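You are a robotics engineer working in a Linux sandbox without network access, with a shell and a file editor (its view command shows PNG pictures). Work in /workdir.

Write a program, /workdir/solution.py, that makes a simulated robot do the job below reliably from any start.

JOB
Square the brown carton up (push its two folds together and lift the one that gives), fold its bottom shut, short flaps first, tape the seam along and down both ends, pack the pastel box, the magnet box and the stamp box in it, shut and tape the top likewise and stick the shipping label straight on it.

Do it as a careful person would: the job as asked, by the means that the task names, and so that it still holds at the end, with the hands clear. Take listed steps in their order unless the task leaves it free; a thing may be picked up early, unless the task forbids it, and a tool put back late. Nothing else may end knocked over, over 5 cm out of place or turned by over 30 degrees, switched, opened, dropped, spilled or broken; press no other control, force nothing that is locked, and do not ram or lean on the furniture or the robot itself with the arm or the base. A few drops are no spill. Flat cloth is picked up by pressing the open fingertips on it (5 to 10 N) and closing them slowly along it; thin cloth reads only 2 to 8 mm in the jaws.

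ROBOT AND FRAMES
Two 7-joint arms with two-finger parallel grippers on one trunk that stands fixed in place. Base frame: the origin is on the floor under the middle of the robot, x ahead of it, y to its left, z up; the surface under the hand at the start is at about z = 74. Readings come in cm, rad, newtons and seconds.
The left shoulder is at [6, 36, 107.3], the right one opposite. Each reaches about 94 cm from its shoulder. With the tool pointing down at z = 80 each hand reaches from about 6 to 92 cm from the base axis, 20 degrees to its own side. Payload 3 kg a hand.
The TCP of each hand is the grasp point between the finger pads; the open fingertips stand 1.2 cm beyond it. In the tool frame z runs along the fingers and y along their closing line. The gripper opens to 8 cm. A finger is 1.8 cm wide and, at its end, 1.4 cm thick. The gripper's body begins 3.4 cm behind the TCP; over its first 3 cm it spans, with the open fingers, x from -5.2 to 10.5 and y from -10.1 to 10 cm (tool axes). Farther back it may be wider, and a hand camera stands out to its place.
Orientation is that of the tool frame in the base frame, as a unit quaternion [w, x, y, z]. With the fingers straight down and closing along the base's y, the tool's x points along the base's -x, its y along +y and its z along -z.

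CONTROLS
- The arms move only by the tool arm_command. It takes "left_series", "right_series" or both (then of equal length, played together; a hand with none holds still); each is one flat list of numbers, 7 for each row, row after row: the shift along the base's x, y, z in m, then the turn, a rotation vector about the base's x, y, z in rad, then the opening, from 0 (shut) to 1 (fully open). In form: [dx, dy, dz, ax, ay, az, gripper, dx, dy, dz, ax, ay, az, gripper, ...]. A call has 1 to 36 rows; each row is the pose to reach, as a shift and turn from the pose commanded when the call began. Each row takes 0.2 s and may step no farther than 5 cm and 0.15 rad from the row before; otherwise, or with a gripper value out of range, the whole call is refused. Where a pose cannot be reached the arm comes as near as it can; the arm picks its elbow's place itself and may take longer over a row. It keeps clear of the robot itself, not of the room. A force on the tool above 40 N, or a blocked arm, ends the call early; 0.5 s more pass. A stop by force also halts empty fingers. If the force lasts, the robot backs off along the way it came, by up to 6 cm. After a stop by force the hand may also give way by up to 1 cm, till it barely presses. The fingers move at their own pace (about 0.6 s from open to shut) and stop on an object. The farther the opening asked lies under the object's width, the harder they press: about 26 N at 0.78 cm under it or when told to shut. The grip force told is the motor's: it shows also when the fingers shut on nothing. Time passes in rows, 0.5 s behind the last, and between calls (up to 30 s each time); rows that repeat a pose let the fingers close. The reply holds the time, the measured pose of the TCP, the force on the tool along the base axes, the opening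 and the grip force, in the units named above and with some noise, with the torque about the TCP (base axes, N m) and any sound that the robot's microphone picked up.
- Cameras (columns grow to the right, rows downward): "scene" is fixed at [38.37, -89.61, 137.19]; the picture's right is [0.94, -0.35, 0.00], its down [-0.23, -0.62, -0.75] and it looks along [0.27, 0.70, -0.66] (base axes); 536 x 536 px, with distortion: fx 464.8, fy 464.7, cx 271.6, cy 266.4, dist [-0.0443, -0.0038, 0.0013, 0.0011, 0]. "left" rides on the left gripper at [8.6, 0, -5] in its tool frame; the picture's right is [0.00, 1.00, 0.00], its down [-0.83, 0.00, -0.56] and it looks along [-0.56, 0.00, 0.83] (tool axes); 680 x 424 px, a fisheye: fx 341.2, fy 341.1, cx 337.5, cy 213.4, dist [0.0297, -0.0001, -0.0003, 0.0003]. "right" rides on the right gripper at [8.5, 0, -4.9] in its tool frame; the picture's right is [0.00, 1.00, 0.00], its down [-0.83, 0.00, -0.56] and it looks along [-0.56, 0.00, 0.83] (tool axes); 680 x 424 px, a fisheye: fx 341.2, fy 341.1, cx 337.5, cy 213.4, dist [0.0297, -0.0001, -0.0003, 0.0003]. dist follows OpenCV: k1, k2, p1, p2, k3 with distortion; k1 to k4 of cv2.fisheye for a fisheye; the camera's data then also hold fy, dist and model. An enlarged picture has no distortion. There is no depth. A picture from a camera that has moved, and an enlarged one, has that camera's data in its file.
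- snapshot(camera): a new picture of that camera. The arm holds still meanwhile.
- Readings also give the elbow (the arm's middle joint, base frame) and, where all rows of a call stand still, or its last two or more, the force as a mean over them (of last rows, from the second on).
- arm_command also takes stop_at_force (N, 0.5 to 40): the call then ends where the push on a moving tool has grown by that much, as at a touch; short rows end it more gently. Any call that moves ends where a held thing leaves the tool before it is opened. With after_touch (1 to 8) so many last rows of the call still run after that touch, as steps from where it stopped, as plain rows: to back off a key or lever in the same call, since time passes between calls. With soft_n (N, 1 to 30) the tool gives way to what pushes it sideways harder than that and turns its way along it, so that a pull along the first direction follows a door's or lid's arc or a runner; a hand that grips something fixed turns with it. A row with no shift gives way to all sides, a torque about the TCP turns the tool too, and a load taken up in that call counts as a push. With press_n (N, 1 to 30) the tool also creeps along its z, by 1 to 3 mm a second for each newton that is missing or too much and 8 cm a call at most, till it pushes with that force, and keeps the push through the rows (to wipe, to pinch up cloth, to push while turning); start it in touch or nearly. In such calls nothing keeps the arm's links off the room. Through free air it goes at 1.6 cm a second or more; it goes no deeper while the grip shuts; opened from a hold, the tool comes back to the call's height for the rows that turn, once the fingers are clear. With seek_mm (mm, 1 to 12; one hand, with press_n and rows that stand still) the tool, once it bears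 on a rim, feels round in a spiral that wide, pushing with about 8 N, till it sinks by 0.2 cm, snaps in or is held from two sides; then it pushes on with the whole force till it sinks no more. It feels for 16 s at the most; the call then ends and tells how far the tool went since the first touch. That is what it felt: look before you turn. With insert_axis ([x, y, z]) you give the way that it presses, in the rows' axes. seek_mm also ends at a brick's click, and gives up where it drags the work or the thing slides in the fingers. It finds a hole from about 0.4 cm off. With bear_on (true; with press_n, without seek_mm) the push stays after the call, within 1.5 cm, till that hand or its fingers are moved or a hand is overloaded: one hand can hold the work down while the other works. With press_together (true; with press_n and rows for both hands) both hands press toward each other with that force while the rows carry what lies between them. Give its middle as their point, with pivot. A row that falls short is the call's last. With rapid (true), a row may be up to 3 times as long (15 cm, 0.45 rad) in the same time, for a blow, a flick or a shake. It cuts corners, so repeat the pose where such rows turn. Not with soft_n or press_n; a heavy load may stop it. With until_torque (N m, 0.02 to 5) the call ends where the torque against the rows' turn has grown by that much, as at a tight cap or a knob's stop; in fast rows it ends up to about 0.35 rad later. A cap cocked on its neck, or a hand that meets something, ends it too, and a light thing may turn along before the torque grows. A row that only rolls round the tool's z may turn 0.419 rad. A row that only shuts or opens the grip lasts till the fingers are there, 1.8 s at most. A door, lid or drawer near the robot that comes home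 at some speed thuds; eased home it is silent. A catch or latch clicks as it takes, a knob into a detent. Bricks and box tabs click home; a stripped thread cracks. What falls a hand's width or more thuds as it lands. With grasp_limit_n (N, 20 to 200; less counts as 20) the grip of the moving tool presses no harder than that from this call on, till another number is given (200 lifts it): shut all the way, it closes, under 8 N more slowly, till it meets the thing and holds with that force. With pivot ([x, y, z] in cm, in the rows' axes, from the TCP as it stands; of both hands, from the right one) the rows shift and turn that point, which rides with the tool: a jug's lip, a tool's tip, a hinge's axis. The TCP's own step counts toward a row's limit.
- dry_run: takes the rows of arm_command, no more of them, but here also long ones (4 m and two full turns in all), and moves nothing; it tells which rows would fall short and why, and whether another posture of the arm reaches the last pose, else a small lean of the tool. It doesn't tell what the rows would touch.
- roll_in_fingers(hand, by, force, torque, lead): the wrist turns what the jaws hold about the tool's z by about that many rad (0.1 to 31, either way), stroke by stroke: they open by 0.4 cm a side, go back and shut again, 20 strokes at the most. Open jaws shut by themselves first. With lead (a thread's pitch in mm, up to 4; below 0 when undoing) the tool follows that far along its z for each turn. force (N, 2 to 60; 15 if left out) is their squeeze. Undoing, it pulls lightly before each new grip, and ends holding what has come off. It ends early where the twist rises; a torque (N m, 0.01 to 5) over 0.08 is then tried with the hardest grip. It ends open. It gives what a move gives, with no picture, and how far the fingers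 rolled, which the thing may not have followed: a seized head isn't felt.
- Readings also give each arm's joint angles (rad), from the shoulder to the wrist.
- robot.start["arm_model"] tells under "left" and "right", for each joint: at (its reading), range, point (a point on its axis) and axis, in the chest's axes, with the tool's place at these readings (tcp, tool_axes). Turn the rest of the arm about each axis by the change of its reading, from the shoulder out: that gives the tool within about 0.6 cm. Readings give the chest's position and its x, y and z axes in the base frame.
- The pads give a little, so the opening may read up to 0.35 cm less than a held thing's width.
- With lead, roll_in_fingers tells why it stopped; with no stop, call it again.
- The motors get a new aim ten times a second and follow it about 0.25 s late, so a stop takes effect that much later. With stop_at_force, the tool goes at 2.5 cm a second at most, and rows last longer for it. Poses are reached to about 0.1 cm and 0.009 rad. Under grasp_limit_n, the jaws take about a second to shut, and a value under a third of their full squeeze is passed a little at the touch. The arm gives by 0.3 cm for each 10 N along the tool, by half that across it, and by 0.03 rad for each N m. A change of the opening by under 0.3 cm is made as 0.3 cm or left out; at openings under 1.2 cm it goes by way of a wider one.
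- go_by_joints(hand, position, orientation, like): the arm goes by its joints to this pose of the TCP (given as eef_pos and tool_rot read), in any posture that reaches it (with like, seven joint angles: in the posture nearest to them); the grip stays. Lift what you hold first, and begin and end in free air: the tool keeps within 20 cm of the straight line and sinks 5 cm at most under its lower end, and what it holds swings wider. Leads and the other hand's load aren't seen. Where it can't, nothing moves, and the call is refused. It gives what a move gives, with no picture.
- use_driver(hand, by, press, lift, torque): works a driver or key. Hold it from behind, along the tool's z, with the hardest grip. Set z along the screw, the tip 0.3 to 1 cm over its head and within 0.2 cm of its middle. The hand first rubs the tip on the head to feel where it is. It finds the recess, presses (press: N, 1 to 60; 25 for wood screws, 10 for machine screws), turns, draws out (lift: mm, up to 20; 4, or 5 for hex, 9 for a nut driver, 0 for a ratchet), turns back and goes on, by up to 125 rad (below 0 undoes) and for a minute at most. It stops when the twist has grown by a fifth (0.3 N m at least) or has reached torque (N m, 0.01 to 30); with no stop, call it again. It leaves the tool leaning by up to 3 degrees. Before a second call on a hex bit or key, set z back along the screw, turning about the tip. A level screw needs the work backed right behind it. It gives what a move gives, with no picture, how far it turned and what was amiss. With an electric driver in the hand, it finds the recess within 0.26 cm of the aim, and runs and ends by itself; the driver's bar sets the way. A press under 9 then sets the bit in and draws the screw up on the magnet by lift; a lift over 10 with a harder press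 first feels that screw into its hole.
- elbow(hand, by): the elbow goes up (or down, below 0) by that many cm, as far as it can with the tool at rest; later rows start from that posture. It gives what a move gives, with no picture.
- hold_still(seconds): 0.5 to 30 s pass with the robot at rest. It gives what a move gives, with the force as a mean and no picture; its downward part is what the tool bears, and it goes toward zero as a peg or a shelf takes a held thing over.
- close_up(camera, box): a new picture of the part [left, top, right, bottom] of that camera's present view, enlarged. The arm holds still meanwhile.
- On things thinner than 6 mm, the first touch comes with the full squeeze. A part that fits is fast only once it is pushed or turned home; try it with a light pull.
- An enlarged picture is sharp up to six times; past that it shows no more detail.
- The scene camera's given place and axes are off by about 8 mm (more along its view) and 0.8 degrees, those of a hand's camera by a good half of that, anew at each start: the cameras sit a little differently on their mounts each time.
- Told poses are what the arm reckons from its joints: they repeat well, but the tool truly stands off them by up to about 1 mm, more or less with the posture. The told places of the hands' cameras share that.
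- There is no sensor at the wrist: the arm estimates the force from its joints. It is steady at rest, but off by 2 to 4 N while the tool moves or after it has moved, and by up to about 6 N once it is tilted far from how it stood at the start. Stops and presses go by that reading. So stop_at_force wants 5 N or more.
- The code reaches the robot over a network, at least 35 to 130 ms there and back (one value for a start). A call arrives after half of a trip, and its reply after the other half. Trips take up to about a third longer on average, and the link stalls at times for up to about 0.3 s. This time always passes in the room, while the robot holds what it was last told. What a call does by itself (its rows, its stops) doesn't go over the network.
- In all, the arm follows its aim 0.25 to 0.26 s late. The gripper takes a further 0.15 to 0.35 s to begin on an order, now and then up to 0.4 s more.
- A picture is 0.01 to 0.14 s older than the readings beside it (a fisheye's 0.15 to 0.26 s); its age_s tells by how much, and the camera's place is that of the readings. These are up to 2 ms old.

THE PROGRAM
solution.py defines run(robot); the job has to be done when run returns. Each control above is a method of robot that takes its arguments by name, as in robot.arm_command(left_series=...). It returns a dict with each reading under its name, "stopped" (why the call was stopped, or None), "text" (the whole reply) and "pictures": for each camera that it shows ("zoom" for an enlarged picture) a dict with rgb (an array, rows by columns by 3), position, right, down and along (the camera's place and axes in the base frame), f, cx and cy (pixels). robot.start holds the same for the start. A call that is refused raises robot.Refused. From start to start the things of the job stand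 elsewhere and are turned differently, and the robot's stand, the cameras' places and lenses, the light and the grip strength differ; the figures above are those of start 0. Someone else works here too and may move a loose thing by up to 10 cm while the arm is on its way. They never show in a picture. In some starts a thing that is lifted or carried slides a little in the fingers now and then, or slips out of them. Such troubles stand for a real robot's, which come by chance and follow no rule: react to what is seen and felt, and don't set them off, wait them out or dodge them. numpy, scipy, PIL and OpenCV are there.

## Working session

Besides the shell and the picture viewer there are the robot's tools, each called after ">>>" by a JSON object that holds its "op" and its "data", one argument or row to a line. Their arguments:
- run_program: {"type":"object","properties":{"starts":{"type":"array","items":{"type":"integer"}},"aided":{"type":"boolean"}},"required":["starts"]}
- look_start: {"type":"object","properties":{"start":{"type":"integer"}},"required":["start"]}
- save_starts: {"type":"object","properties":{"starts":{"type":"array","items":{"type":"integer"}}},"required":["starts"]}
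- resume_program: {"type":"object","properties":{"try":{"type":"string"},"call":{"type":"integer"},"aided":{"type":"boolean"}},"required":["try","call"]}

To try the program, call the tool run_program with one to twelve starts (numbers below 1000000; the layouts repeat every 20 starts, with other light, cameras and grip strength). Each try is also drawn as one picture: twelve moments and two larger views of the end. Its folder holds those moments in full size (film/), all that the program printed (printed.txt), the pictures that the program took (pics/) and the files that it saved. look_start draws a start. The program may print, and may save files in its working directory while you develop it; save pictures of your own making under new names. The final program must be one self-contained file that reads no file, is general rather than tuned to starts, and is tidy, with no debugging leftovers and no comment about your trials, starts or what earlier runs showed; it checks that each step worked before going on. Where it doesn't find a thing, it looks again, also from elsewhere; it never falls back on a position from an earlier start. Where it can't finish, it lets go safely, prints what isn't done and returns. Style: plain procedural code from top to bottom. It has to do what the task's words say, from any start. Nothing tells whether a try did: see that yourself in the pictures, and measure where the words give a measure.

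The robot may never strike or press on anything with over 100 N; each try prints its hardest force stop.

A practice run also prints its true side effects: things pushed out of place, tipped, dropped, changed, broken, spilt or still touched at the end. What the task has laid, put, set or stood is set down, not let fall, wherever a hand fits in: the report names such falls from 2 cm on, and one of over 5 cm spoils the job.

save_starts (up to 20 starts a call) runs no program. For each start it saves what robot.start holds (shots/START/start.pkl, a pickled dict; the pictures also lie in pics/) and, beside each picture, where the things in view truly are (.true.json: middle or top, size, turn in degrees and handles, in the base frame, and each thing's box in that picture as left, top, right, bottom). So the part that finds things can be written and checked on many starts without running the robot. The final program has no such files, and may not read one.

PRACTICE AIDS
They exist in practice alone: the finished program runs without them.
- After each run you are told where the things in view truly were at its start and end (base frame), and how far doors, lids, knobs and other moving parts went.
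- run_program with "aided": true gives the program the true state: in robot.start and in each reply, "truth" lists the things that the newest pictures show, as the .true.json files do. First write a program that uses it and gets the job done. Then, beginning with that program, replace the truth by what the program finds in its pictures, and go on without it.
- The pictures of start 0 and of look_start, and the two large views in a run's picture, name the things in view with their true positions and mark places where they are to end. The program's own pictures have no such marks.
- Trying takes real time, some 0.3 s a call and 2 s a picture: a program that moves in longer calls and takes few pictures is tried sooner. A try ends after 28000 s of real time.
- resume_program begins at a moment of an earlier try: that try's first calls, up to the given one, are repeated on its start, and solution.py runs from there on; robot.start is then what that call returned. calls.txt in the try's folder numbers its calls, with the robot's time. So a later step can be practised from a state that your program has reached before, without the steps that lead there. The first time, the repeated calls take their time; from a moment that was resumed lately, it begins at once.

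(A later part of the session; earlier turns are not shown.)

```bash
cd /workdir; cat src/e_ways.py
```

```text
# ---------------------------------------------------------------- the hands' ways about the carton
# A standing carton's frame has x along its long walls. The left hand works on its +y side (s = 1)
# or at its +x end, the right hand (s = -1) opposite. top is the height of the carton once the flaps
# that are uppermost are shut; a flap's angle is 0 upright and 90 shut.

BOTTOM_WALLS, OPEN_WALLS, TOP_WALLS = (15, 30), (14, 45), (8.5, 28)     # height and lean of sliding hands
LABEL_ASIDE = 3.3           # from the seam to the label's middle
FINGER = 0.92               # half a finger's width


def pair(ways_of):
    return {hand: ways_of(s) for hand, s in SIDES}


def sideways(s, lean):
    """Fingers down, their narrow side toward the carton's middle and leaning so much toward it."""
    return rot(X, -s * lean) @ down(-s * 90)


def fold_ways(F, angle=2):
    """Squeezes the flat carton's folds, lifts one, opens the carton past square and lays it back."""
    def way(s, lift_a, lift_c, lean_a, lean_c, squeeze, up):
        lift_c = max(lift_c, angle - 4)
        a = V(0, 22 * cos(lift_a) - 3.5, 22 * sin(lift_a) + 0.35 + up)
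        c = V(0, -15 * cos(lift_c) - 3.5, 15 * sin(lift_c) + 0.35 + up)
        skew = (lift_a - lift_c) / 2
        out = V(0, cos(skew), sin(skew)) * 0.35 * sin((lift_a + lift_c) / 2) - unit(a - c) * squeeze
        R = sideways(s, lean_a if s > 0 else lean_c)
        p = a + out - R @ V(-FINGER, 0, 0.9) if s > 0 else c - out - R @ V(-FINGER, 0, 0.55)
        return to_base(F, np.maximum(p, (-99, -99, TIP + 0.17))), F[1] @ R, 5

    stages = ((0, 0, 0, 0, -1.1, 0), (0, 0, 0, 0, 0.4, 0), (3, 0, 0, 0, 0.6, 0.1), (6, 0, 0, 0, 0.6, 0.15),
              (13, 0, 0, 0, 0.6, 0.15), (18, 6, 0, 0, 0.3, 0.1), (24, 16, 0, 0, 0.2, 0.2), (32, 28, 0, 5, 0.2, 0.2),
              (45, 45, 5, 12, 0.15, 0.2), (54, 54, 9, 16, 0.15, 0.2), (62.5, 62.5, 14, 20, 0.15, 0.2),
              (50, 58, 11, 16, 0.15, 0), (36, 54, 11, 12, 0.15, 0), (22, 54, 13, 10, 0.15, 0),
              (10, 56, 15, 8, 0.15, 0), (2, 58, 15, 8, 0.15, 0.1), (2, 55, 8, 8, -0.6, 0.3), (2, 54, 0, 8, -1.2, 0.3))
    return pair(lambda s: [way(s, *stage) for stage in stages])


def pinch_way(B, s, wall, angle, back=0.0, lift=0.0, opening=0):
    """Pinches a long flap of the standing carton, the left hand the one at y = wall; the walls meet at this angle."""
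    R = rot(Z, -90) @ sideways(s, 28)
    p = V(s * (7.5 + wall * 7.5 * cos(angle)), s * wall * (7.5 * sin(angle) + 0.18), 24.1 + lift)
    return to_base(B, p - R[:, 2] * back), B[1] @ R, opening


def stand_up_ways(F, angle, B):
    """Takes the lying carton by its upper bottom flap and stands it on its top flaps."""
    height = 15 * sin(angle) + 0.62
    start = to_base(F, V(-11.45, 15.5 - 15 * cos(angle), height))
    end = to_base(B, V(8 - 7.5 * cos(angle + 4), -7.5 * sin(angle + 4) - 0.18, 24.15))
    R = F[1] @ frame(V(cos(21), -sin(21), 0), Y)
    swing = wrap(plan_of(B)[2] - 90 - plan_of(F)[2])
    ways = [(start - R[:, 2] * 7, R, 5), (start, R, 5), (start, R, 0)]
    for t in np.linspace(1 / 6, 1, 6):
        p = start + (end - start) * t
        p[2] = TABLE + 24.1 * sin(90 * t) + height * cos(90 * t) + 2
        ways.append((p, rot(Z, swing * t) @ rot(F[1][:, 1], 90 * t) @ R, 0))
    return {'left': ways + [(end, ways[-1][1], 0)]}


def short_flap_ways(B, top, splay):
    """One finger of each hand folds a short flap in and on past level, so that it stays down."""
    def ways(s):
        R = rot(Y, s * 10) @ down(-90)
        outside = -2.2 - FLAP * sin(splay)
        path = ((outside, 5.5, 5.4), (-0.2, 5.5, 5.4), (1.7, 5.2, 5.4), (3.4, 4.2, 5.4), (4.3, 2.4, 5.4), (3.0, 0.2, 4),
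                (2.7, -1.6, 4), (2.0, -2.8, 4), (1.0, -3.3, 4), (2.6, -2.2, 4), (3.0, 3, 4), (1, 10, 4))
        aside = 2.0 if top == BOTTOM_UP else 0.0
        return [tips_at(B, V(s * (11.15 - inward), aside, top - 0.6 + up) + s * R[:, 1] * reach, R, 8)
                for inward, up, reach in path]
    return pair(ways)


def flap_way(B, s, hinge, angle, out, lean=30, side=1, gap=0.0):
    """Fingertips against a flap, so far out from its hinge (y, z), from outside (side 1) or inside (-1)."""
    R = sideways(s, lean)
    normal = side * V(0, s * cos(angle), sin(angle))
    point = V(0, s * hinge[0], hinge[1]) + out * V(0, -s * sin(angle), cos(angle))
    return tips_at(B, point + normal * (0.18 + gap + FINGER * abs(R[:, 0] @ normal)), R, 8)


def splay_ways(B, hinge, deepest, lean):
    """Bends two opposite flaps outward."""
    def ways(s):
        def tip(angle, out, tilt, gap):
            return flap_way(B, s, hinge, -angle, out, tilt, -1, gap)
        bend = [tip(a, 5.7, lean * max(0, 1 - a / 90), max(0, lean - a) * 0.03) for a in np.linspace(0, deepest, 9)]
        return [tip(0, 5.9, lean, 2)] + bend + [tip(deepest * 0.75, 5.8, 2, 1.5), tip(deepest / 2, 6, 5, 3), tip(0, 13, lean, 0)]
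    return pair(ways)


def splay_long_ways(B):
    return splay_ways(B, (7.67, TOP_UP - 0.1), 128, 25)


def splay_short_ways(B):
    return splay_ways((B[0], rot(Z, -90) @ B[1]), (11.17, TOP_UP - 0.6), 38, 8)


def raise_long_ways(B, flaps):
    """Takes the splayed long flaps by their edges and folds them in."""
    def ways(s):
        def edge(angle, gap):
            R = sideways(s, np.interp(angle, (-70, -10), (0, 30)))
            point = V(0, s * (7.67 - FLAP * sin(angle)), TOP_UP - 0.2 + FLAP * cos(angle))
            return to_base(B, point + R[:, 0] * (1.1 + gap) + R[:, 2] * 0.6), B[1] @ R, 8
        start, hinge = flaps[0 if s > 0 else 1], (7.67, TOP_UP - 0.2)
        return ([edge(start, 1.8)] + [edge(a, 0) for a in np.linspace(start, -15, 5)]
                + [flap_way(B, s, hinge, a, 5.7 - a / 100) for a in range(0, 91, 15)]
                + [flap_way(B, s, hinge, a, out, gap=gap) for a, out, gap in ((70, 5, 1.5), (45, 5, 3), (0, 13, 4))])
    return pair(ways)


def shut_long_ways(B, top, angle):
    """Presses both long flaps shut, beyond the carton's middle."""
    ahead, hinge = (to_base(B, X * 4.5), B[1]), (7.67, top - 0.2)
    return pair(lambda s: [flap_way(ahead, s, hinge, angle - 10, 11, gap=3), flap_way(ahead, s, hinge, angle - 10, 5.5, gap=1)]
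                + [flap_way(ahead, s, hinge, a, 5.7 - a / 100) for a in np.linspace(angle, 90, 7)])


def press_way(B, top, x, y, up, yaw, lean=30, opening=8):
    """The left hand's fingertips on or over the shut flaps."""
    return tips_at(B, V(x, y, top + up + FINGER * sin(lean)), rot(Z, yaw) @ sideways(1, lean), opening)


def hold_way(B, top, aside, up):
    """One fingertip on each long flap, toward the end that is taped last."""
    return press_way(B, top, -5, aside, up, 45)


def steady_way(B, top, up):
    """Both fingertips beside the tape's way."""
    return press_way(B, top, 2, 6, up, 0, 45)


def wall_way(B, s, height, lean, gap):
    """The fingers' narrow sides against a long wall."""
    R = sideways(s, lean)
    return tips_at(B, V(0, s * (HALF[1] + gap + FINGER * cos(lean)), height), R, 8)


def tumble_way(B, s, spot, turned, gap, lift=0.0, slant=13):
    """The fingers' ends against a long wall, at a spot (x, z) of the carton that is being turned over."""
    T, slant = rot(Y, turned), slant * cos(turned)
    middle = HALF[0] * abs(sin(turned)) + 8.94 * abs(cos(turned)) + lift
    point = T @ V(spot[0], s * (HALF[1] + gap + 0.75 * abs(sin(slant))), spot[1] - 8.94) + Z * middle
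    return tips_at(B, point, T @ sideways(s, 90 - slant), 8)


def tumble_ways(B, turned):
    """A quarter turn end over end."""
    spot = (-4, 15.9 if turned == 0 else 8.9)
    stages = ([(turned, 2.0), (turned, -0.6)] + [(turned + a, -0.6, 1.5) for a in range(0, 91, 10)]
              + [(turned + 90, -0.6, 0.1), (turned + 90, 2.0)])
    return pair(lambda s: [tumble_way(B, s, spot, *stage) for stage in stages])


def box_grip(along, lean=15):
    """Fingers down across a box, leaning along it so that the camera is raised."""
    return frame(along * sin(lean) - Z * cos(lean), along)


def packing_way(B, x):
    """The lowest that the hand can go in the carton; off its middle the gripper's body stays over the rim."""
    return to_base(B, V(x, -0.3, 7.9 if x else 3.6)), box_grip(-B[1][:, 1]), 6


ROLLER, HUB = V(14.1, -5.0, 2.9), V(3.65, 0.85, 5.45)       # in the tape gun's frame
# The roller's way: along the carton, over its top, and the gun's swing.
TAPE_NEAR = ((5, 8, 5), (16, 8, 5), (14.5, -5.3, 5))
TAPE_OVER = ((11.7, -0.4, 5), (11.6, 0.6, 5), (11.3, 1.3, 5), (11.1, 2.7, 5))
TAPE_ROUND = ((-13.8, 1, 5), (-13.8, 0.6, 58), (-13.8, -1.6, 58), (-13.5, -1.6, 58))
TAPE_CUT = ((-13, -5.2, 58), (-13.5, -5.2, 22), (-18, -4.6, 22), (-18, 12, 22))


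def gun_frame(B, top, x, up, swing, push=0.0):
    """The gun with its roller over the seam, pointing down but for a swing toward +x, and pushed on by so much."""
    R = rot(Y, -swing) @ np.column_stack([-Z, X, -Y])
    return to_base(B, V(x, 0, top + up) - R @ (ROLLER - X * push)), B[1] @ R


def gun_way(G, opening=0):
    return way_in(G, V(-4.6, -1.75, 2.9), rot(Y, -16) @ down(0), opening)


def end_ways(B, top):
    """Both hands where their cameras see the end walls."""
    return {'left': [way_in(B, V(21, 16, top + 17), rot(X, -10) @ down(-128), 8)],
            'right': [way_in(B, V(-19, -12, top + 17), down(32), 8)]}


def turning_way(x, y, yaw, face, opening=0):
    """A grip on the lying gun that suits both its faces and leaves the handle's end to the other hand."""
    G = lying_gun(x, y, yaw, face)
    return to_base(G, V(-5.8, -1.75, 3.2)), G[1] * V(1, face, 1) @ down(180), opening


def label_grip(dip, slew):
    """The fingers close upright on a level sheet that lies toward +x; slewed, they come from one side."""
    return frame(V(cos(dip), 0, -sin(dip)), Y) @ rot(Y, slew)


def peel_ways(L, slew=0):
    """The fingers close on the end of the label that stands out of the feeder, bend it up and draw it off."""
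    stages = ((-10, 0.2, 4), (-4.15, 0.2, 4), (-4.15, 0.6, 2.6), (-4.2, 1.0, 1.3), (-4.2, 1.3, 0), (-7, 3, 0), (-13, 7, 0), (-13, 16, 0))
    return {'left': [tips_at(L, V(x, 0, LABEL_HEIGHT + up), label_grip(37, slew), opening) for x, up, opening in stages]}


def laying_ways(B, slew=0):
    """Sets the label's far end on the carton, lowers the rest about it and lets go."""
    arc = [(5.7 - reach * cos(a), reach * sin(a), dip, 0)
           for a, reach, dip in ((48, 10.1, 37), (40, 10.1, 37), (30, 10, 37), (20, 9.9, 40), (14, 9.75, 45), (10, 9.55, 50))]
    stages = [(-1, 16, 37, 0), (-0.9, 9.5, 37, 0), *arc, (-3.75, 1.75, 50, 1.3), (-7, 1.9, 50, 1.3), (-12, 6, 50, 1.3)]
    return {'left': [tips_at(B, V(x, LABEL_ASIDE, TOP_UP + up), label_grip(dip, slew), opening) for x, up, dip, opening in stages]}


def home_ways(x, y):
    """Both hands high beside a place, their cameras toward it."""
    return pair(lambda s: [(V(x - 3, y + s * 21, TABLE + 35), sideways(s, 8), 8)])


# ---------------------------------------------------------------- choosing where to work
# Each *_burden tells how awkward a step would be with the carton at a place.

def every(ways, picks):
    return {hand: [points[i] for i in picks] for hand, points in ways.items()}


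def room_burden(B, half=HALF, heights=(2,), overhang=0.0):
    """For the carton itself: near other things, or over the table's edge."""
    balls = outline_balls(B, half, heights)
    return 3 * crowding(balls, obstacles(), 2.5) + 3 * max(0.0, S['table'][0] - overhang - balls[:, 0].min()) ** 2


def walls_burden(B, height, lean):
    return burden(pair(lambda s: [wall_way(B, s, height, lean, 1.5)]), obstacles()) + room_burden(B)


def opening_burden(F):
    return (burden(every(fold_ways(F), (0, 10, 15)), obstacles(), 1.5) + room_burden(F, FLAT, (1,), 4) / 2
            + burden(every(stand_up_ways(F, 62, site(*plan_of(F)[:2], 90)), (0, 2)), obstacles()))


def standing_burden(F, B):
    return (burden(every(stand_up_ways(F, 62, B), (5, -1)), obstacles()) + room_burden(B, V(14, 7.5))
            + burden(pair(lambda s: [pinch_way(B, s, -1, angle, back=3) for angle in (64, 138)]), obstacles()))


def folding_burden(B):
    return (burden(pair(lambda s: [pinch_way(B, s, 1, angle, back=3) for angle in (90, 138)]), obstacles()) + walls_burden(B, *BOTTOM_WALLS)
            + burden(every(short_flap_ways(B, BOTTOM_UP, 0), (0, 8)), obstacles()))


def taping_burden(B, top):
    guns = [gun_frame(B, top, *stage) for stage in (*TAPE_NEAR[1:], TAPE_ROUND[3], TAPE_CUT[0], TAPE_CUT[2])]
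    roll = V(*[(*to_base(G, V(3.7, 0.85, 2.9)), 5.8) for G in guns])
    return (burden({'right': [gun_way(G) for G in guns]}, obstacles('gun')) + crowding(roll, obstacles('gun'), 3)
            + burden({'left': [hold_way(B, top, 0, 0), steady_way(B, top, 0)]}, obstacles())
            + walls_burden(B, top - 2.5, 30))


def tumbling_burden(B):
    return (sum(burden(every(tumble_ways(B, turned), (0, 7, 13)), obstacles()) for turned in (0, 90))
            + walls_burden(B, *OPEN_WALLS) + room_burden(B, V(14.5, 7.85), (4,), 3))


def box_grasp(name, place, carton):
    """The easier of the two ways to take a box that lies at a place beside the carton: (burden, way point)."""
    size = S['boxes'][name][1]
    blocks = obstacles(name) + carton
    lifting = crowding(outline_balls(site(*place), size[:2] / 2, (7.2, 10, 12, 14, 17)), blocks, 1.5)
    ways = [(V(*place[:2], TABLE + min(size[2] - 0.35, 2.7)), box_grip(rot(Z, place[2] + k) @ X), min(8, size[1] + 2.0)) for k in (0, 180)]
    return min(((lifting + burden({'left': [way, raised(way, 6)]}, blocks, S['caution']), way) for way in ways), key=lambda choice: choice[0])


def packing_burden(B):
    ways = (every(splay_long_ways(B), (0, 9)), every(splay_short_ways(B), (0, 9)), {'left': [packing_way(B, 0)]},
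            every(short_flap_ways(B, TOP_UP, 15), (0, 8)), every(raise_long_ways(B, SPLAYED), (0, 6)))
    return (sum(burden(w, obstacles()) for w in ways) + walls_burden(B, *OPEN_WALLS) + walls_burden(B, *TOP_WALLS)
            + room_burden(B, V(11, 14.5), (7, 12), 9)
            + sum(crowding(V((*place[:2], TABLE + 10, 3)), carton_blocks(B), 9) for place, _ in S['boxes'].values()) / 25)


def labelling_burden(B):
    return (burden(every(laying_ways(B), (1, 8)), obstacles()) + walls_burden(B, *TOP_WALLS)
            + burden(every(peel_ways(site(*S['label'])), (0, 1, 6)), carton_blocks(B)[:1], 3))


def straying(q, start, yaw):
    """A mild wish to stay near the start, near the usual yaw and where both arms reach well."""
    return (0.006 * np.hypot(*(q - start)[:2]) ** 2 + 0.004 * (q[2] - yaw) ** 2
            + 0.012 * np.hypot(q[0] - 57, q[1] + 23) ** 2)


def best_place(burden_at, start, yaw):
    """The (x, y, yaw) near a start, and near the given yaw, where a step is least awkward."""
    return climb(lambda q: -burden_at(site(*q)) - straying(q, start, yaw), V(*start[:2], yaw), V(4, 4, 8), 3)[0]


def slide_path(start, first, second, yaw):
    """Between two flat hands the carton can only be shifted across and turned: shift, turn, shift."""
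    middle = to_base(site(*start), Y * first)[:2]
    path = [V(*start), *(V(*middle, a) for a in np.linspace(start[2], yaw, 7))]
    return path + [V(*to_base(site(*path[-1]), Y * second)[:2], yaw)]


def best_slide(burden_at, start, yaw, walls):
    def ease(q):
        path = [site(*p) for p in slide_path(start, *q)]
        return -(burden_at(path[-1]) + sum(walls_burden(B, *walls) for B in path[1::3]) / 2
                 + 0.004 * (q[0] ** 2 + q[1] ** 2) + straying(plan_of(path[-1]), start, yaw))
    return slide_path(start, *climb(ease, (0, 0, yaw), V(4, 4, 8), 3)[0])
```

```bash
cd /workdir; cat src/a_base.py; cat dev/z_dev.py
```

```text
"""Squares a flat carton up, tapes its bottom, packs three boxes, tapes its top and labels it.

Lengths are in cm and angles in degrees. A pose is (position, rotation matrix); a way point is
(position, rotation, opening), where None keeps the value before.
"""
import re

import cv2
import numpy as np
from scipy.optimize import least_squares
from scipy.spatial.transform import Rotation

HANDS = ('left', 'right')
SIDES = (('left', 1), ('right', -1))
X, Y, Z = np.eye(3)
TABLE = 74.0
TIP = 1.2                   # fingertips beyond the TCP
S = {}                      # the robot, its last readings and commands, and what has been seen


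class Failed(Exception):
    """A step that could not be done."""


class Slipped(Failed):
    """A tool has left the fingers."""


def need(ok, trouble):
    if not ok:
        raise Failed(trouble)


# ---------------------------------------------------------------- geometry

def V(*values):
    return np.array(values, float)


def sin(deg):
    return np.sin(np.radians(deg))


def cos(deg):
    return np.cos(np.radians(deg))


def unit(v):
    return v / np.linalg.norm(v, axis=-1, keepdims=True)


def turn_by(vector):
    return Rotation.from_rotvec(vector).as_matrix()


def rot(axis, deg):
    return turn_by(axis * np.radians(deg))


def rotvec(R):
    return Rotation.from_matrix(R).as_rotvec()


def frame(z, x):
    z = unit(z)
    x = unit(x - z * (x @ z))
    return np.column_stack([x, np.cross(z, x), z])


def down(yaw):
    """Fingers straight down; at yaw 0 they close along y and the camera is on the robot's side."""
    return rot(Z, yaw) @ frame(-Z, -X)


def azimuth(v):
    return float(np.degrees(np.arctan2(v[1], v[0])))


def wrap(deg, period=360):
    return (deg + period / 2) % period - period / 2


def site(x, y, yaw, face=1):
    """A frame that lies on the table; with face -1 it is mirrored, as for a thing on its other side."""
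    return V(x, y, TABLE), rot(Z, yaw) * V(1, np.sign(face), 1)


def plan_of(B):
    return V(B[0][0], B[0][1], azimuth(B[1][:, 0]))


def to_base(B, points):
    return B[0] + np.asarray(points, float) @ B[1].T


def to_frame(B, points):
    return (np.asarray(points, float) - B[0]) @ B[1]


def way_in(B, point, R, opening=None):
    """The way point for a pose of the tool in the frame B."""
    return to_base(B, point), B[1] @ R, opening


def tips_at(B, point, R, opening=None):
    """The way point that puts the fingertips at a point of the frame B."""
    return way_in(B, point - R[:, 2] * TIP, R, opening)


def raised(way, by):
    return (way[0] + Z * by,) + tuple(way[1:])


# ---------------------------------------------------------------- arm model

SHOULDER = V(6, 36, 107.3)
JOINT_LOW = V(-2.86, -1.73, -2.86, 0.1, -2.86, -0.58, -3.65)
JOINT_HIGH = V(2.86, 1.73, 2.86, 3.04, 2.86, 3.12, 2.08)
MIRROR = V(1, -1, 1)


def postures(p, R):
    """Every posture of the left arm that reaches a pose, sampled over the last joint.

    Returns the joint angles and the places of elbow and wrist, counted from the shoulder.
    """
    q7 = np.linspace(JOINT_LOW[6], JOINT_HIGH[6], 200)
    c, s = np.cos(q7)[:, None], np.sin(q7)[:, None]
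    x6, y6 = c * R[:, 0] + s * R[:, 1], c * R[:, 1] - s * R[:, 0]
    wrist = p + 8.8 * x6 - 20.7 * R[:, 2] - SHOULDER
    upper, fore = np.hypot(8.25, 31.6), np.hypot(8.25, 38.4)
    with np.errstate(invalid='ignore'):
        bend = np.arccos(((wrist ** 2).sum(1) - upper ** 2 - fore ** 2) / (2 * upper * fore))
        q4 = bend + np.arctan2(8.25, 31.6) + np.arctan2(8.25, 38.4)
        c4, s4 = np.cos(q4)[:, None], np.sin(q4)[:, None]
        across, along = 8.25 * c4 - 31.6 * s4 - 8.25, 8.25 * s4 + 31.6 * c4 + 38.4
        wx, wz = (wrist * x6).sum(1), wrist @ R[:, 2]
        spread = np.arccos(along[:, 0] / np.hypot(wx, wz))
    found = []
    for k in (1, -1):
        t = np.arctan2(wx, wz) + k * spread
        z4 = np.sin(t)[:, None] * x6 + np.cos(t)[:, None] * R[:, 2]
        x4 = (wrist - along * z4) / across
        y4 = np.cross(z4, x4)
        x3, z3 = c4 * x4 + s4 * z4, c4 * z4 - s4 * x4
        q5 = np.arctan2((y6 * x4).sum(1), (y6 * y4).sum(1))
        for m in (1, -1):
            q = [np.arctan2(-m * z3[:, 1], m * z3[:, 0]), m * np.arccos(np.clip(z3[:, 2], -1, 1)),
                 np.arctan2(-m * y4[:, 2], -m * x3[:, 2]), q4, q5, (1 - t) % (2 * np.pi) - 1, q7]
            found.append(np.column_stack(q + [8.25 * x3 + 31.6 * z3, wrist]))
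    found = np.vstack(found)
    found = found[np.all((found[:, :7] > JOINT_LOW) & (found[:, :7] < JOINT_HIGH), 1)]
    return found[:, :7], found[:, 7:10], found[:, 10:]


def posture(hand, p, R, near=None):
    """The easiest posture for a pose, also near another if given: (strain, joint angles, elbow, wrist). Under 1 is comfortable."""
    m = MIRROR if hand == 'right' else np.ones(3)
    q, elbow, wrist = postures(p * m, R * np.outer(m, m))
    if not len(q):
        return 20 + abs(np.linalg.norm(p * m - 20.7 * R[:, 2] * m - SHOULDER) - 50), None, None, None
    n = unit(wrist)
    out, up = unit(elbow - n * (elbow * n).sum(1)[:, None]), unit(Z - n * n[:, 2:])
    swing = np.arccos(np.clip((out * up).sum(1), -1, 1))
    room = np.minimum(q - JOINT_LOW, JOINT_HIGH - q).min(1)
    strain = (swing ** 2 + 0.11 * q[:, 4] ** 2 + 0.1 * q[:, 2] ** 2
              + (np.maximum(0, 0.3 - room) / 0.2) ** 2 + (np.maximum(0, 0.9 - q[:, 3]) / 0.2) ** 2)
    i = np.argmin(strain if near is None else strain + 0.3 * ((q - near) ** 2).sum(1))
    return float(strain[i]), q[i], (SHOULDER + elbow[i]) * m, (SHOULDER + wrist[i]) * m


# ---------------------------------------------------------------- moving

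def note(reply):
    S['read'].update(reply)
    return reply


def pos(hand):
    return V(*S['read'][hand + '_eef_pos'])


def ori(hand):
    return Rotation.from_quat(np.roll(S['read'][hand + '_tool_rot'], -1)).as_matrix()


def force(hand):
    return V(*S['read'][hand + '_contact_force'])


def width(hand):
    return S['read'][hand + '_gripper_width']


def aim(hand):
    """The pose last commanded."""
    return S['aim'][hand]


def settle_aim(hand, p, R, reply):
    """Books the commanded pose, which is the measured one after a stop; tells whether the hand got there."""
    off, twist = np.linalg.norm(pos(hand) - p), np.linalg.norm(rotvec(ori(hand) @ R.T))
    short = hand + ' hand out of reach' in reply['text'] and (off > 0.2 + 0.04 * np.linalg.norm(force(hand)) or twist > 0.03)
    S['aim'][hand] = (pos(hand), ori(hand)) if reply['stopped'] or short else (p, R)
    return not reply['stopped'] and not (short and (off > 1.0 or twist > 0.1))


def rows_through(ways, step, turn):
    """Cuts the way points of one or both hands into rows, the same number for each hand."""
    rows = {h: [] for h in ways}
    last = {h: aim(h) + (S['opening'][h],) for h in ways}
    for points in zip(*ways.values()):
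        goal = {h: [old if new is None else new for old, new in zip(last[h], tuple(w) + (None, None))]
                for h, w in zip(ways, points)}
        shift = {h: goal[h][0] - last[h][0] for h in ways}
        swing = {h: rotvec(goal[h][1] @ last[h][1].T) for h in ways}
        n = max(max(np.linalg.norm(shift[h]) / step, np.linalg.norm(swing[h]) / np.radians(turn)) for h in ways)
        n = max(1, int(np.ceil(n - 1e-6)))
        for h in ways:
            rows[h] += [(last[h][0] + shift[h] * k / n, turn_by(swing[h] * k / n) @ last[h][1], goal[h][2])
                        for k in range(1, n + 1)]
        last = goal
    return rows


def move(ways, step=4.0, turn=8.0, **options):
    """Leads the hands through their way points; tells whether they got to the end."""
    while all(ways.values()):
        rows, series = rows_through(ways, step, turn), {}
        for h in rows:
            p0, R0 = aim(h)
            series[h + '_series'] = [float(v) for p, R, opening in rows[h][:36]
                                     for v in (*(p - p0) / 100, *rotvec(R @ R0.T), np.clip(opening / 8, 0, 1))]
        reply = note(S['robot'].arm_command(**series, **options))
        short = re.search(r'out of reach.*?row (\d+)', reply['text'])
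        played, arrived = int(short[1]) if short else 36, True
        for h in rows:
            p, R, S['opening'][h] = rows[h][:played][-1]
            arrived &= settle_aim(h, p, R, reply)
        if not arrived:
            return False
        ways = {h: rows[h][played:] for h in rows}
    return True


def go(hand, *points, **options):
    return move({hand: points}, **options)


def shift(hand, by, **options):
    return go(hand, (aim(hand)[0] + by,), **options)


def grip(hand, opening):
    go(hand, (None, None, opening))


def fly(hand, way, then=None, anyhow=True):
    """Goes through free air to a way point, in a posture that also suits the next one; tells whether it got there.

    Where the arm finds no way into that posture, it goes straight or, without anyhow, stays.
    """
    p, R = way[:2]
    q = posture(hand, p, R, then and posture(hand, *then[:2])[1])[1]
    need(q is not None, 'the %s hand cannot reach %s' % (hand, np.round(p)))
    if np.abs(q - S['read'][hand + '_joint angles']).max() > 0.7:
        try:
            reply = note(S['robot'].go_by_joints(hand=hand, position=p.tolist(), like=q.tolist(),
                                                 orientation=np.roll(Rotation.from_matrix(R).as_quat(), 1).tolist()))
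            need(settle_aim(hand, p, R, reply), 'the %s arm met something on its way' % hand)
        except S['robot'].Refused:
            if not anyhow:
                return False
    return go(hand, way)


def wait(seconds):
    note(S['robot'].hold_still(seconds=seconds))


def begin(robot):
    S.clear()
    S.update(robot=robot, read=dict(robot.start), mount={h: np.zeros(6) for h in HANDS},
             cast={h: np.zeros(2) for h in HANDS})
    S['aim'] = {h: (pos(h), ori(h)) for h in HANDS}
    S['opening'] = {h: min(8.0, width(h)) for h in HANDS}


# ================= development wrapper =================
import re, pickle, time, traceback, builtins
_F = open('log.txt', 'w'); ECHO = True
def print(*a):
    builtins.print(*a, file=_F, flush=True)
    if ECHO or str(a[0]).startswith(('FAILED', '== end')): builtins.print(*a)
_T = {}
class Spy:
    def __init__(self, robot, n):
        self.r, self.n, self.start, self.Refused = robot, n, robot.start, robot.Refused
    def __getattr__(self, name):
        def call(**kw):
            STATES[self.n] = pickle.dumps({k: v for k, v in S.items() if k not in ('robot', 'read', 'pictures', 'held', 'held2')})
            self.n += 1
            try: r = getattr(self.r, name)(**kw)
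            except self.Refused as e:
                print(f'   #{self.n} REFUSED {name} {str(e)[:150]}'); self.n -= 1; raise
            if name == 'snapshot': _T.update({t['name'].replace('brown carton ', ''): dict(t, n=self.n) for t in r.get('truth') or []})
            for t in r.get('truth') or []:
                if not t['name'].startswith('brown'):
                    c = V(*t['centre'], t['yaw'] / 10); old = WAS.setdefault(t['name'], c)
                    r0 = r; r = {**S['read'], **r}; hs = [h for h in HANDS if S['opening'][h] == 0 and np.linalg.norm(V(*r[h + '_eef_pos']) - c[:3]) < 7 and (r[h + '_gripper_width'] > 1.5 or 'shipp' in t['name'])]
                    if hs:
                        h = hs[0]; loc = (c[:3] - V(*r[h + '_eef_pos'])) @ Rotation.from_quat(np.roll(r[h + '_tool_rot'], -1)).as_matrix(); was = HELD.setdefault(t['name'], loc); WAS[t['name']] = c
                        if np.abs(loc - was).max() > (0.3 if 'shipp' not in t['name'] else 9): print(f"   #{self.n} SLID {t['name'][:10]} {rd(was)}>{rd(loc)} yaw {t['yaw']} tilt {t['tilt']}"); HELD[t['name']] = loc
                        continue
                    HELD.pop(t['name'], None)
                    if np.abs(wrap((c - old) * 10) / 10)[3] > 0.4 or np.abs(c - old)[:3].max() > 0.35: print(f"   #{self.n} MOVED {t['name'][:10]} {rd(old[:3])}>{rd(c[:3])} yaw {old[3] * 10:.0f}>{t['yaw']:.0f} tilt {t['tilt']}"); WAS[t['name']] = c
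            if TAPING and name == 'arm_command' and 'right_series' in kw:
                T = {t['name']: t for t in r.get('truth') or []}; R = Rotation.from_quat(np.roll(r['right_tool_rot'], -1)).as_matrix(); B = site(*S['carton']); p = V(*r['right_eef_pos'])
                G = R @ (rot(Y, -16) @ down(0)).T; line = f"      {self.n} roller{rd(to_frame(B, p + G @ (ROLLER - V(-4.6, -1.75, 2.9))) - Z * TAPING)} sw{np.degrees(np.arctan2(-(G[:, 0] @ B[1][:, 0]), -G[2, 0])):.0f} F{rd(V(*r['right_contact_force']) @ B[1], 0)} M{V(*r['right_wrist_torque']) @ B[1][:, 1]:.2f} g{r['right_grasp_force']:.0f} w{r['right_gripper_width']:.2f} FL{rd(V(*r['left_contact_force']) @ B[1], 0)}"
                if 'red tape gun' in T: line += f" gun{rd((V(*T['red tape gun']['centre']) - p) @ R)}"
                if 'brown carton' in T: line += f" wall{rd(to_frame(B, V(*T['brown carton']['centre']))[:2])}{wrap(T['brown carton']['yaw'] - S['carton'][2], 90):.0f}"
                print(line.replace('.0,', ',').replace('.0]', ']'), *re.findall('heard: [a-z, ]*', r['text']))
            m = ' | '.join(l for l in r['text'].split('\n') if not l.startswith(('clock', 'left_', 'right_', 'chest')) and 'joints allow' not in l and 'stops so far' not in l and 'picture' not in l)
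            if TAPING and m.startswith('heard'): m = ''
            if VERBOSE and name == 'arm_command' or (m and name != 'snapshot' and not ('as much as was asked' in m and QUIET)):
                print(f'   #{self.n} {name[:6]}', ' '.join(f"{h[0].upper()}{np.round(r[h + '_eef_pos'], 1).tolist()}F{np.round(r[h + '_contact_force']).astype(int).tolist()}w{r[h + '_gripper_width']:.1f}" for h in HANDS if h + '_series' in kw or kw.get('hand') == h).replace(' ', ''), m.replace('out of reach, approached as far as the arm can', 'OOR').replace('(the readings are from after the stop); the commanded pose is now the measured one', '')[:220])
            return r
        return call
TAPING = 0; VERBOSE = False; QUIET = True
def rd(a, k=1): return str(np.round(np.asarray(a, float), k).tolist()).replace(' ', '')
def fresh(): return {k: t for k, t in _T.items() if t['n'] > S['robot'].n - 8}
def true_standing(yaw):
    T = fresh(); pv = {k: V(*t['pivot']) for k, t in T.items() if k.endswith('flap')}
    us = [V(*t['axis']) for k, t in T.items() if k.endswith('flap') and k.split()[0] in ('front', 'back')]
    u = us[0] * np.sign(us[0] @ V(cos(yaw), sin(yaw), 0))
    pv.update({k.replace('brown carton', 'front'): V(*t['centre']) for k, t in T.items() if k in ('brown carton', 'back wall', 'left wall', 'right wall')})
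    m = {w: np.mean([p for k, p in pv.items() if k.startswith(w)], 0) for w in ('front', 'back', 'left', 'right') if any(k.startswith(w) for k in pv)}
    c = (m['front'] + m['back']) / 2 if 'front' in m and 'back' in m else (m['left'] + m['right']) / 2
    return V(c[0], c[1], azimuth(u))
def flaps_now():
    T = fresh()
    return ' '.join(e[0] + ':' + ','.join(f"{T[k]['now']:.0f}" if k in T else '?' for k in [f'{w} {e} flap' for w in ('front', 'back', 'left', 'right')]) for e in ('bottom', 'top')) + ' th' + ','.join(f"{T[k]['now']:.0f}" for k in ('right wall', 'left wall') if k in T)[:3]
LOG = []; STATES = {}; PICS = []; WAS = {}; HELD = {}
def _wrap(name, show):
    f = globals()[name]
    def g(*a, **k):
        t = time.process_time(); r = f(*a, **k)
        try: s = show(r, *a, **k)
        except Exception as e: s = f'{r} ({e!r})'[:150]
        if s: print(f"  #{S['robot'].n} {name}: {s}" + (f' {time.process_time() - t:.0f}s' if time.process_time() - t > 3 else ''))
        if name.startswith('find_') and a: LOG.append((name, [p['n'] for p in a[0]], a[1:], k, r, fresh()))
        return r
    globals()[name] = g
def _lying(r, *a):
    s = f'{rd(r[0])} fill {r[1]:.2f}'
    if 'brown carton' in fresh():
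        t = fresh()['brown carton']; yaw = t['yaw'] + 90; c = V(*t['centre']) - rot(Z, yaw) @ Y * 7.5
        s += f" err {rd(r[0][:3] - V(c[0], c[1], yaw))} {flaps_now().split()[-1]}"
    return s
def _standing(r, *a):
    s = f'{rd(r[0][:3])}{rd(r[0][3:], 0)} fill {r[1]:.2f}'
    if fresh(): s += f' err {rd(r[0][:3] - true_standing(r[0][2]))} {flaps_now()}'
    return s
def _thing(name, dy, per):
    def show(r, pics, *a, **k):
        n = a[0] if name is None else name
        if r is None: return f'{n} NOT FOUND'
        q = r[0] if isinstance(r, tuple) else r; t = fresh().get(n) or (_T.get(n) if len(pics) > 4 else None)
        return f'{n[:6]} {rd(q)}' + (f" err {rd([q[0] - t['centre'][0], q[1] - t['centre'][1], wrap(q[2] - t['yaw'] - dy, per)])} z{t['centre'][2]} tilt{t['tilt']}" if t else '')
    return show
_snap = snap
def snap(hand):
    p = _snap(hand); p['n'] = S['robot'].n; PICS.append(({k: v for k, v in p.items()}, fresh())); return p
_wrap('find_lying', _lying); _wrap('find_standing', _standing)
_wrap('find_gun', _thing('red tape gun', 0, 360)); _wrap('find_box', lambda r, *a, **k: (lambda s: None if 'look_from_home' in [f.name for f in traceback.extract_stack()] and (r is None or np.hypot(*(r[0] - S['boxes'][a[1]][0])[:2]) < 1.5) else s)(_thing(None, 0, 180)(r, *a, **k))); _wrap('find_label', _thing('shipping label', 90, 360))
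_wrap('find_sheet', lambda r, p, x, y, h: h > 8 and _thing('shipping label', 90, 180)(r, p))
_wrap('tape_shows', lambda r, *a: str(r)); _wrap('shows_inside', lambda r, *a: str(r))
_wrap('best_place', lambda r, *a: rd(r, 0)); _wrap('best_slide', lambda r, *a: rd(r[-1], 0))
def dev_run(robot, steps, resume=None, first=0, last=99, call=None):
    begin(robot); n = 0
    if call:
        S.update(pickle.loads(pickle.load(open(f'/workdir/runs/{resume}/states.pkl', 'rb'))[call])); n = call
    elif resume:
        old = pickle.load(open(f'/workdir/runs/{resume}/state{first}.pkl', 'rb')); n = old.pop('n'); S.update(old)
    S['robot'] = Spy(robot, n)
    if n: S.setdefault('gun rest', S['gun']); S.setdefault('caution', 1.7); S['gun'], S['gun rest'] = (V(*S[k], 1)[:4] for k in ('gun', 'gun rest'))
    try:
        for i, step in list(enumerate(steps))[first:last + 1]:
            print(f"== {i} {getattr(step, '__name__', '')} at call {S['robot'].n} t={S['read']['clock']:.0f}")
            pickle.dump({**{k: v for k, v in S.items() if k not in ('robot', 'read', 'pictures')}, 'n': S['robot'].n}, open(f'state{i}.pkl', 'wb'))
            step()
        print(f"== end at call {S['robot'].n} t={S['read']['clock']:.0f}")
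        pickle.dump({**{k: v for k, v in S.items() if k not in ('robot', 'read', 'pictures')}, 'n': S['robot'].n}, open(f'state{i + 1}.pkl', 'wb'))
    except Exception:
        tb = traceback.extract_tb(__import__('sys').exc_info()[2])
        print('FAILED at call', S['robot'].n, '>'.join(f.name for f in tb[1:]), traceback.format_exc().splitlines()[-1], tb[-1].line[:80] if tb[-1].name != 'need' else '')
        builtins.print(traceback.format_exc(), file=_F, flush=True)
    pickle.dump(STATES, open('states.pkl', 'wb'))
    pickle.dump((S['mount'], S['cast'], S.get('table'), LOG, PICS), open('log.pkl', 'wb'))
def see(name, cam='scene', at=None, n=45):
    """scene zoom on a point"""
    if at is not None:
        if 'scene' not in _T: _T['scene'] = dict(S['robot'].snapshot(camera='scene')['pictures']['scene'], n=-99)
        c = _T['scene']; d = at - c['position']; u, v = c['cx'] + c['f'] * (d @ c['right']) / (d @ c['along']), c['cy'] + c['f'] * (d @ c['down']) / (d @ c['along'])
        u, v = np.clip([u, v], n, 535 - n)
        r = S['robot'].close_up(camera='scene', box=[int(u - n), int(v - n), int(u + n), int(v + n)]); im = r['pictures']['zoom']['rgb']
    else:
        r = S['robot'].snapshot(camera=cam); im = r['pictures'][cam]['rgb']
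    note(r); SEEN.append(im); cv2.imwrite(f'see{len(SEEN):02}.png', im[..., ::-1])
    t = [t for t in r.get('truth') or [] if t['name'] == name]
    return t and (t[0]['centre'], t[0]['yaw'], t[0]['tilt'])
SEEN = []
def ends(top):
    """dev: pictures of both tape ends"""
    B = site(*S['carton'])
    hover({'left': [(to_base(B, V(20, 16, 0)), rot(X, -10) @ down(-110), 8)], 'right': [(to_base(B, V(-18, -12, 0)), down(50), 8)]})
    for h, s in SIDES:
        p = snap(h); c = to_base(B, V(s * 11.4, 0, top - 2.5)); uv = project(p, c); r = 9 * p['f'] / np.linalg.norm(c - p['position'])
        z = S['robot'].close_up(camera=h, box=[int(v) for v in np.clip((uv[0] - r, uv[1] - r, uv[0] + r, uv[1] + r), 0, (679, 423, 679, 423))])
        note(z); SEEN.append(0); cv2.imwrite(f'see{len(SEEN):02}.png', z['pictures']['zoom']['rgb'][..., ::-1])
    hover({'right': [(V(30, -25, HIGH), down(0), 8)]})
    see('', at=to_base(B, V(-11.4, 0, top - 2.5)), n=40)
    see('', at=to_base(B, V(11.4, 0, top - 2.5)), n=40)
_wrap('take_label', lambda r, *a: f'slew {r}')
_wrap('label_hangs', lambda r, p, tool: str(r) + ' %.2f' % np.mean(sample(p, evidence(p, 'label'), to_base(tool, np.stack((lambda a, b: [a, 0.5 - 0.26 * b, b])(*np.meshgrid(np.arange(-3, 3.1, 0.3), np.arange(3, 9.1, 0.3))), -1))) > 0))
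_run_tape = run_tape
def run_tape(B, top, f):
    global TAPING
    TAPING = top
    try: _run_tape(B, top, f)
    finally: TAPING = 0
_wrap('handle_width', lambda r, *a: '%.0f' % r)
```

```bash
cd /workdir; cat src/c_find.py
```

```text
# ---------------------------------------------------------------- finding things

BOXES = {'pastel box': ('teal', (11.0, 4.8, 2.6)), 'magnet box': ('yellow', (8.2, 5.0, 3.2)),
         'stamp box': ('purple', (6.6, 4.6, 3.6))}
FLAT = V(12.65, 18.55)      # half sizes of the flat carton: bottom to top flaps, fold to fold
HALF = V(11.36, 7.85)       # half sizes of the standing carton
FLAP = 7.5
BOTTOM_UP, TOP_UP = 17.88, 10.5     # the carton's height with the uppermost flaps shut
UPRIGHT, SPLAYED, SHUT = V(0, 0, 0, 0), V(-70, -70, -17, -17), V(90, 90, 90, 90)
LABEL = V(5.7, 3.8)         # half sizes of the label
LABEL_HEIGHT = 7.5
CARD_LEAN = 31


def slab(half, low, high):
    return block((-half[0], -half[1], low), (half[0], half[1], high))


def find_table(pictures):
    """The table top's near, right and left edge."""
    seen, grid = plan_map(pictures, 'table', TABLE)
    solid = cv2.morphologyEx((seen > 0.4).astype(np.uint8), cv2.MORPH_OPEN, np.ones((5, 5), np.uint8))
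    _, parts, stats, _ = cv2.connectedComponentsWithStats(solid)
    top = grid[(parts > 0) & (stats[parts, cv2.CC_STAT_AREA] > 0.25 * stats[1:, cv2.CC_STAT_AREA].max())]
    near = np.percentile(top[:, 0], 1)
    return (near, *np.percentile(top[top[:, 0] < near + 25, 1], [0.3, 99.7]))


def on_table(pictures, kind, height):
    """The plan map of a kind of surface at a height over the table, without what lies beside the table."""
    seen, grid = plan_map(pictures, kind, TABLE + height)
    near, right, left = S['table']
    return seen * ((grid[..., 0] > near - 3) & (grid[..., 1] > right) & (grid[..., 1] < left)), grid


def find_card(pictures):
    """The middle of the instruction card's foot."""
    face = V((0, -21, 0), (0, 21, 0), (10 * sin(CARD_LEAN), 21, 10 * cos(CARD_LEAN)),
             (10 * sin(CARD_LEAN), -21, 10 * cos(CARD_LEAN)))
    starts = [(x, y, 0) for x in np.arange(S['table'][0] + 30, 96, 4) for y in np.arange(-45, 0, 7)]
    views = [(p, np.minimum(evidence(p, 'thing') * 0.4 + np.maximum(evidence(p, 'card'), 0) * 0.6, 1)) for p in pictures]
    place, fill = fit_shape(views, lambda: face[None], starts, (3, 4, 4), 5)
    return place if fill > 0.3 else None


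def lying_shape(angle):
    """The carton on one long wall, its walls opened to this angle."""
    rise = V(0, -15 * cos(angle), 15 * sin(angle) + 0.45)
    ring = V((0, -3.55, 0.15), (0, 18.55, 0.15))
    ring = np.vstack([ring, ring[::-1] + rise])
    after, end = np.roll(ring, -1, 0), X * FLAT[0]
    return np.stack([ring - end, ring + end, after + end, after - end], 1)


def find_flat(pictures):
    """The flat carton. Its x runs from the bottom to the top flaps; the slots lie toward its +y."""
    x, y, _ = strongest(*on_table(pictures, 'cardboard', 1), 14)
    starts = [(x, y, yaw) for yaw in range(-80, 100, 15)]
    place, fill = fit_shape(views_of(pictures, 'cardboard'), lambda: lying_shape(2), starts, (2, 2, 4))
    if fill < 0.6:
        return None
    along, across = np.meshgrid(np.r_[-11:-6:0.5, 6:11:0.5], np.arange(2.3, 4.7, 0.1))
    depth = []
    for s in (1, -1):
        points = to_base(site(*place), np.stack([along, s * across, np.full_like(along, 1.2)], -1))
        lines = [np.log(sample(p, p['rgb'][..., 1].astype(np.float32), points) + 5).mean(1) for p in pictures
                 if sample(p, free_view(p), points).min() > 0.9]
        depth.append(np.mean([np.median(line) - line.min() for line in lines] or [0]))
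    return V(*place[:2], wrap(place[2] + 180 * np.argmax(depth)))


def find_lying(pictures, near):
    """The lying carton near a place: (x, y, yaw, angle of its walls) and how well it fits."""
    starts = [(*near[:3], angle) for angle in (2, 30, 62)]
    return fit_shape(views_of(pictures, 'cardboard'), lying_shape, starts, (2, 2, 4, 8), 7)


def standing_shape(top, angle, *flaps):
    """The standing carton; the flaps are the long ones at +y and -y and the short ones at +x and -x."""
    wall, end = V(cos(angle), sin(angle), 0) * HALF[1], X * HALF[0]
    sides = ((wall, end, Y, top - 0.2), (-wall, end, -Y, top - 0.2),
             (end, wall, V(sin(angle), -cos(angle), 0), top - 0.6), (-end, wall, V(-sin(angle), cos(angle), 0), top - 0.6))
    faces = [V(wall + end, wall - end, -wall - end, end - wall) + Z * (top - 0.6)]
    for (middle, half, outward, height), flap in zip(sides, flaps):
        hinge, short = middle + Z * height, half - unit(half) * 0.45
        edge = hinge + FLAP * (Z * cos(flap) - outward * sin(flap))
        faces += [V(middle - half, middle + half, hinge + half, hinge - half), V(hinge - short, hinge + short, edge + short, edge - short)]
    return V(*faces)


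def find_standing(pictures, near, top, flaps, angle=None):
    """The standing carton near a place: (x, y, yaw, angle of its walls, four flaps) and how well it fits."""
    steps = (1.5, 1.5, 4, 6 * (angle is not None), 10, 10, 10, 10)
    views = views_of(pictures, 'carton')
    for spread in ((0,), (0, -1, 1, -2, 2)):
        starts = [(*(near[:3] + V(6 * i, 6 * j, 20 * k)), angle or 90, *flaps) for i in spread for j in spread for k in spread]
        q, fill = fit_shape(views, lambda *q: standing_shape(top, *q), starts, steps)
        if fill > 0.9:
            break
    return q, fill


STANDING = 2        # the tape gun's face when it stands on its edge


def lying_gun(x, y, yaw, face):
    """The tape gun's frame. It lies flat on its side plate (face 1), or on its roll with the handle tipped down."""
    p, R = site(x, y, yaw, face)
    return (p, R) if face > 0 else (p + R @ V(0.25, 0, -0.2), R @ rot(Y, -4.7))


def gun_shape(face):
    """What shows red of the tape gun: its handle and its hub, both partly hidden when the side plate is up."""
    if face > 0:
        return np.vstack([block((-15.1, -2.8, 1.7), (-2.4, -0.8, 4.4)), drum(3.65, 0.85, 3.6, 5.35, 5.45)])
    faces = np.vstack([block((-15.1, -2.8, 1.7), (-4.4, -0.8, 4.4)), block((1.4, 2.5, 5.2), (5.9, 3.9, 5.3))])
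    return to_frame(site(0, 0, 0), to_base(lying_gun(0, 0, 0, face), faces))


def standing_gun_shape():
    """The handle and the roll of a tape gun that stands on its roller, with its side plate toward +y."""
    faces = np.vstack([block((-15.1, -2.8, 1.4), (-2.4, -0.8, 4.4)), drum(3.65, 0.85, 5.4, 0.6, 5.3)]) - Z * 2.9
    faces = faces @ (rot(Y, -6.4) @ rot(X, 90)).T
    return faces - Z * faces[..., 2].min()


def find_gun(pictures, fallen=True):
    """The tape gun's (x, y, yaw, face); its x runs from the handle to the roller.

    One that has fallen may also stand, or lie on its other face.
    """
    pictures = [p for p in pictures if p['hand'] == 'right']
    x, y, _ = strongest(*on_table(pictures, 'red', 5), 4)
    red = views_of(pictures, 'red')
    both = [(p, closed(np.maximum(seen, evidence(p, 'tape')), 19)) for p, seen in red]
    for face, least in ((1, 0.6), (STANDING, 0.45), (-1, 0.6))[:3 if fallen else 1]:
        views, shape = (both, standing_gun_shape()) if face == STANDING else (red, gun_shape(face))
        marks = [(3.7, 0.85)] if face == 1 else [(-12, 1.8), (-9.5, 1.8), (-7, 1.8), (3.7, -3.2)]
        starts = [(*(V(x, y, 0) - rot(Z, yaw) @ V(*mark, 0))[:2], yaw) for yaw in range(-180, 180, 10) for mark in marks]
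        place, fill = fit_shape(views, lambda: shape, starts, (1, 1, 4))
        if fill > least:
            return V(*place, face)
    return None


def handle_width(picture):
    """How wide, in pixels, the held gun's handle is near the fingers. It narrows as the gun slides out of them."""
    rows = np.arange(212, 272)
    widths = (closed(evidence(picture, 'red'), 31)[rows, 140:540] > 0).sum(1)
    return np.polyval(np.polyfit(rows, widths, 1), 350)


def find_box(pictures, name, near=None):
    """A box's (x, y, yaw) and its length, width and height. Cardboard or the label may hide a part of it."""
    colour, size = BOXES[name]
    x, y = strongest(*on_table(pictures, colour, 2.5), 5)[:2] if near is None else near[:2]
    views, own = [], [evidence(p, colour) for p in pictures]
    for p, coloured in zip(pictures, own):
        others = np.max([evidence(p, c) for c, _ in BOXES.values() if c != colour] + [evidence(p, 'red'), evidence(p, 'dark')], 0)
        seen = closed(np.maximum(evidence(p, 'thing') - np.maximum(others, 0), coloured), 3)
        reach = 0.8 * size[1] * p['f'] / np.linalg.norm(p['position'] - V(x, y, TABLE))
        by_colour = cv2.distanceTransform((coloured <= 0.2).astype(np.uint8), cv2.DIST_L2, 3) < reach
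        by_colour &= silhouette(p, to_base(site(*S['label']), slab(LABEL + 0.5, LABEL_HEIGHT, LABEL_HEIGHT))) == 0
        views.append((p, seen * np.where(seen > 0, by_colour | (coloured > 0.2), evidence(p, 'cardboard') < 0)))
    starts = [(x + dx, y + dy, yaw) for yaw in range(0, 180, 20) for dx, dy in ((0, 0), (2, 0), (-2, 0), (0, 2), (0, -2))]
    shape = slab(V(*size) / 2, 0, size[2])
    place, fill = fit_shape(views, lambda: shape, starts, (1, 1, 8))
    masks = [silhouette(p, to_base(site(*place), shape)) for p in pictures]
    shown = max((mask * (seen > 0)).sum() / (mask.sum() + 1) for (_, seen), mask in zip(views, masks))
    coloured = max((mask * (seen > 0)).sum() / (mask.sum() + 1) for seen, mask in zip(own, masks))
    return (place, V(*size)) if fill > 0.5 and shown > 0.55 and coloured > 0.04 else None


def shows_inside(pictures, B, name):
    """Whether a box's colour shows through the mouth of the open carton."""
    mouth = to_base(B, slab(HALF - 0.5, TOP_UP - 0.5, TOP_UP - 0.5)[4:5])
    return sum((silhouette(p, mouth) * (evidence(p, BOXES[name][0]) > 0.3)).sum()
               * (np.linalg.norm(p['position'] - to_base(B, Z * 5)) / p['f']) ** 2 for p in pictures) > 4


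def tape_shows(pictures, B, line):
    """Whether the carton differs in colour or gloss, all along a line of points, from what lies on both sides."""
    across = np.arange(-6.5, 6.6, 0.5)
    points, aside = to_base(B, V(*line)[:, None] + across[:, None] * Y), np.abs(across)
    contrast = 0
    for p in pictures:
        rg, gb, level = colours(p)
        for values in (sample(p, image, points) for image in (rg, gb, np.log(level) / 2)):
            contrast = contrast + np.abs(np.median(values[:, aside < 1.3], 1) - np.median(values[:, aside > 3.9], 1))
    return contrast.min() > 0.13


def find_sheet(pictures, x, y, height):
    """The label lying level near (x, y) at a height over the table, or None."""
    starts = [(x, y, yaw) for yaw in range(0, 180, 15)]
    sheet = slab(LABEL, height, height)[4:5]
    views = [(p, closed(evidence(p, 'label'), 5)) for p in pictures]
    place, fill = fit_shape(views, lambda: sheet, starts, (1.5, 1.5, 6))
    return place if fill > 0.6 else None


def label_hangs(picture, tool):
    """Whether the label shows beyond the fingertips of the other hand, from which it droops a little."""
    across, along = np.meshgrid(np.arange(-3, 3.1, 0.3), np.arange(3, 9.1, 0.3))
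    points = to_base(tool, np.stack([across, 0.5 - 0.26 * along, along], -1))
    return np.mean(sample(picture, evidence(picture, 'label'), points) > 0) > 0.35


def find_label(pictures):
    """The label on its feeder; its x points from the end that stands out into the feeder."""
    dark, grid = on_table(pictures, 'dark', 6)
    x, y, _ = strongest(cv2.GaussianBlur(dark, (0, 0), 8) * on_table(pictures, 'label', LABEL_HEIGHT)[0], grid, 6)
    place = find_sheet(pictures, x, y, LABEL_HEIGHT)
    if place is None:
        return None
    body = block((-3.3, -6, 0), (8.5, 6, LABEL_HEIGHT))
    views = views_of(pictures, 'dark')
    dark = [sum((e * silhouette(p, to_base(site(*place[:2], place[2] + k), body))).sum() for p, e in views) for k in (0, 180)]
    return V(*place[:2], wrap(place[2] + 180 * np.argmax(dark)))
```

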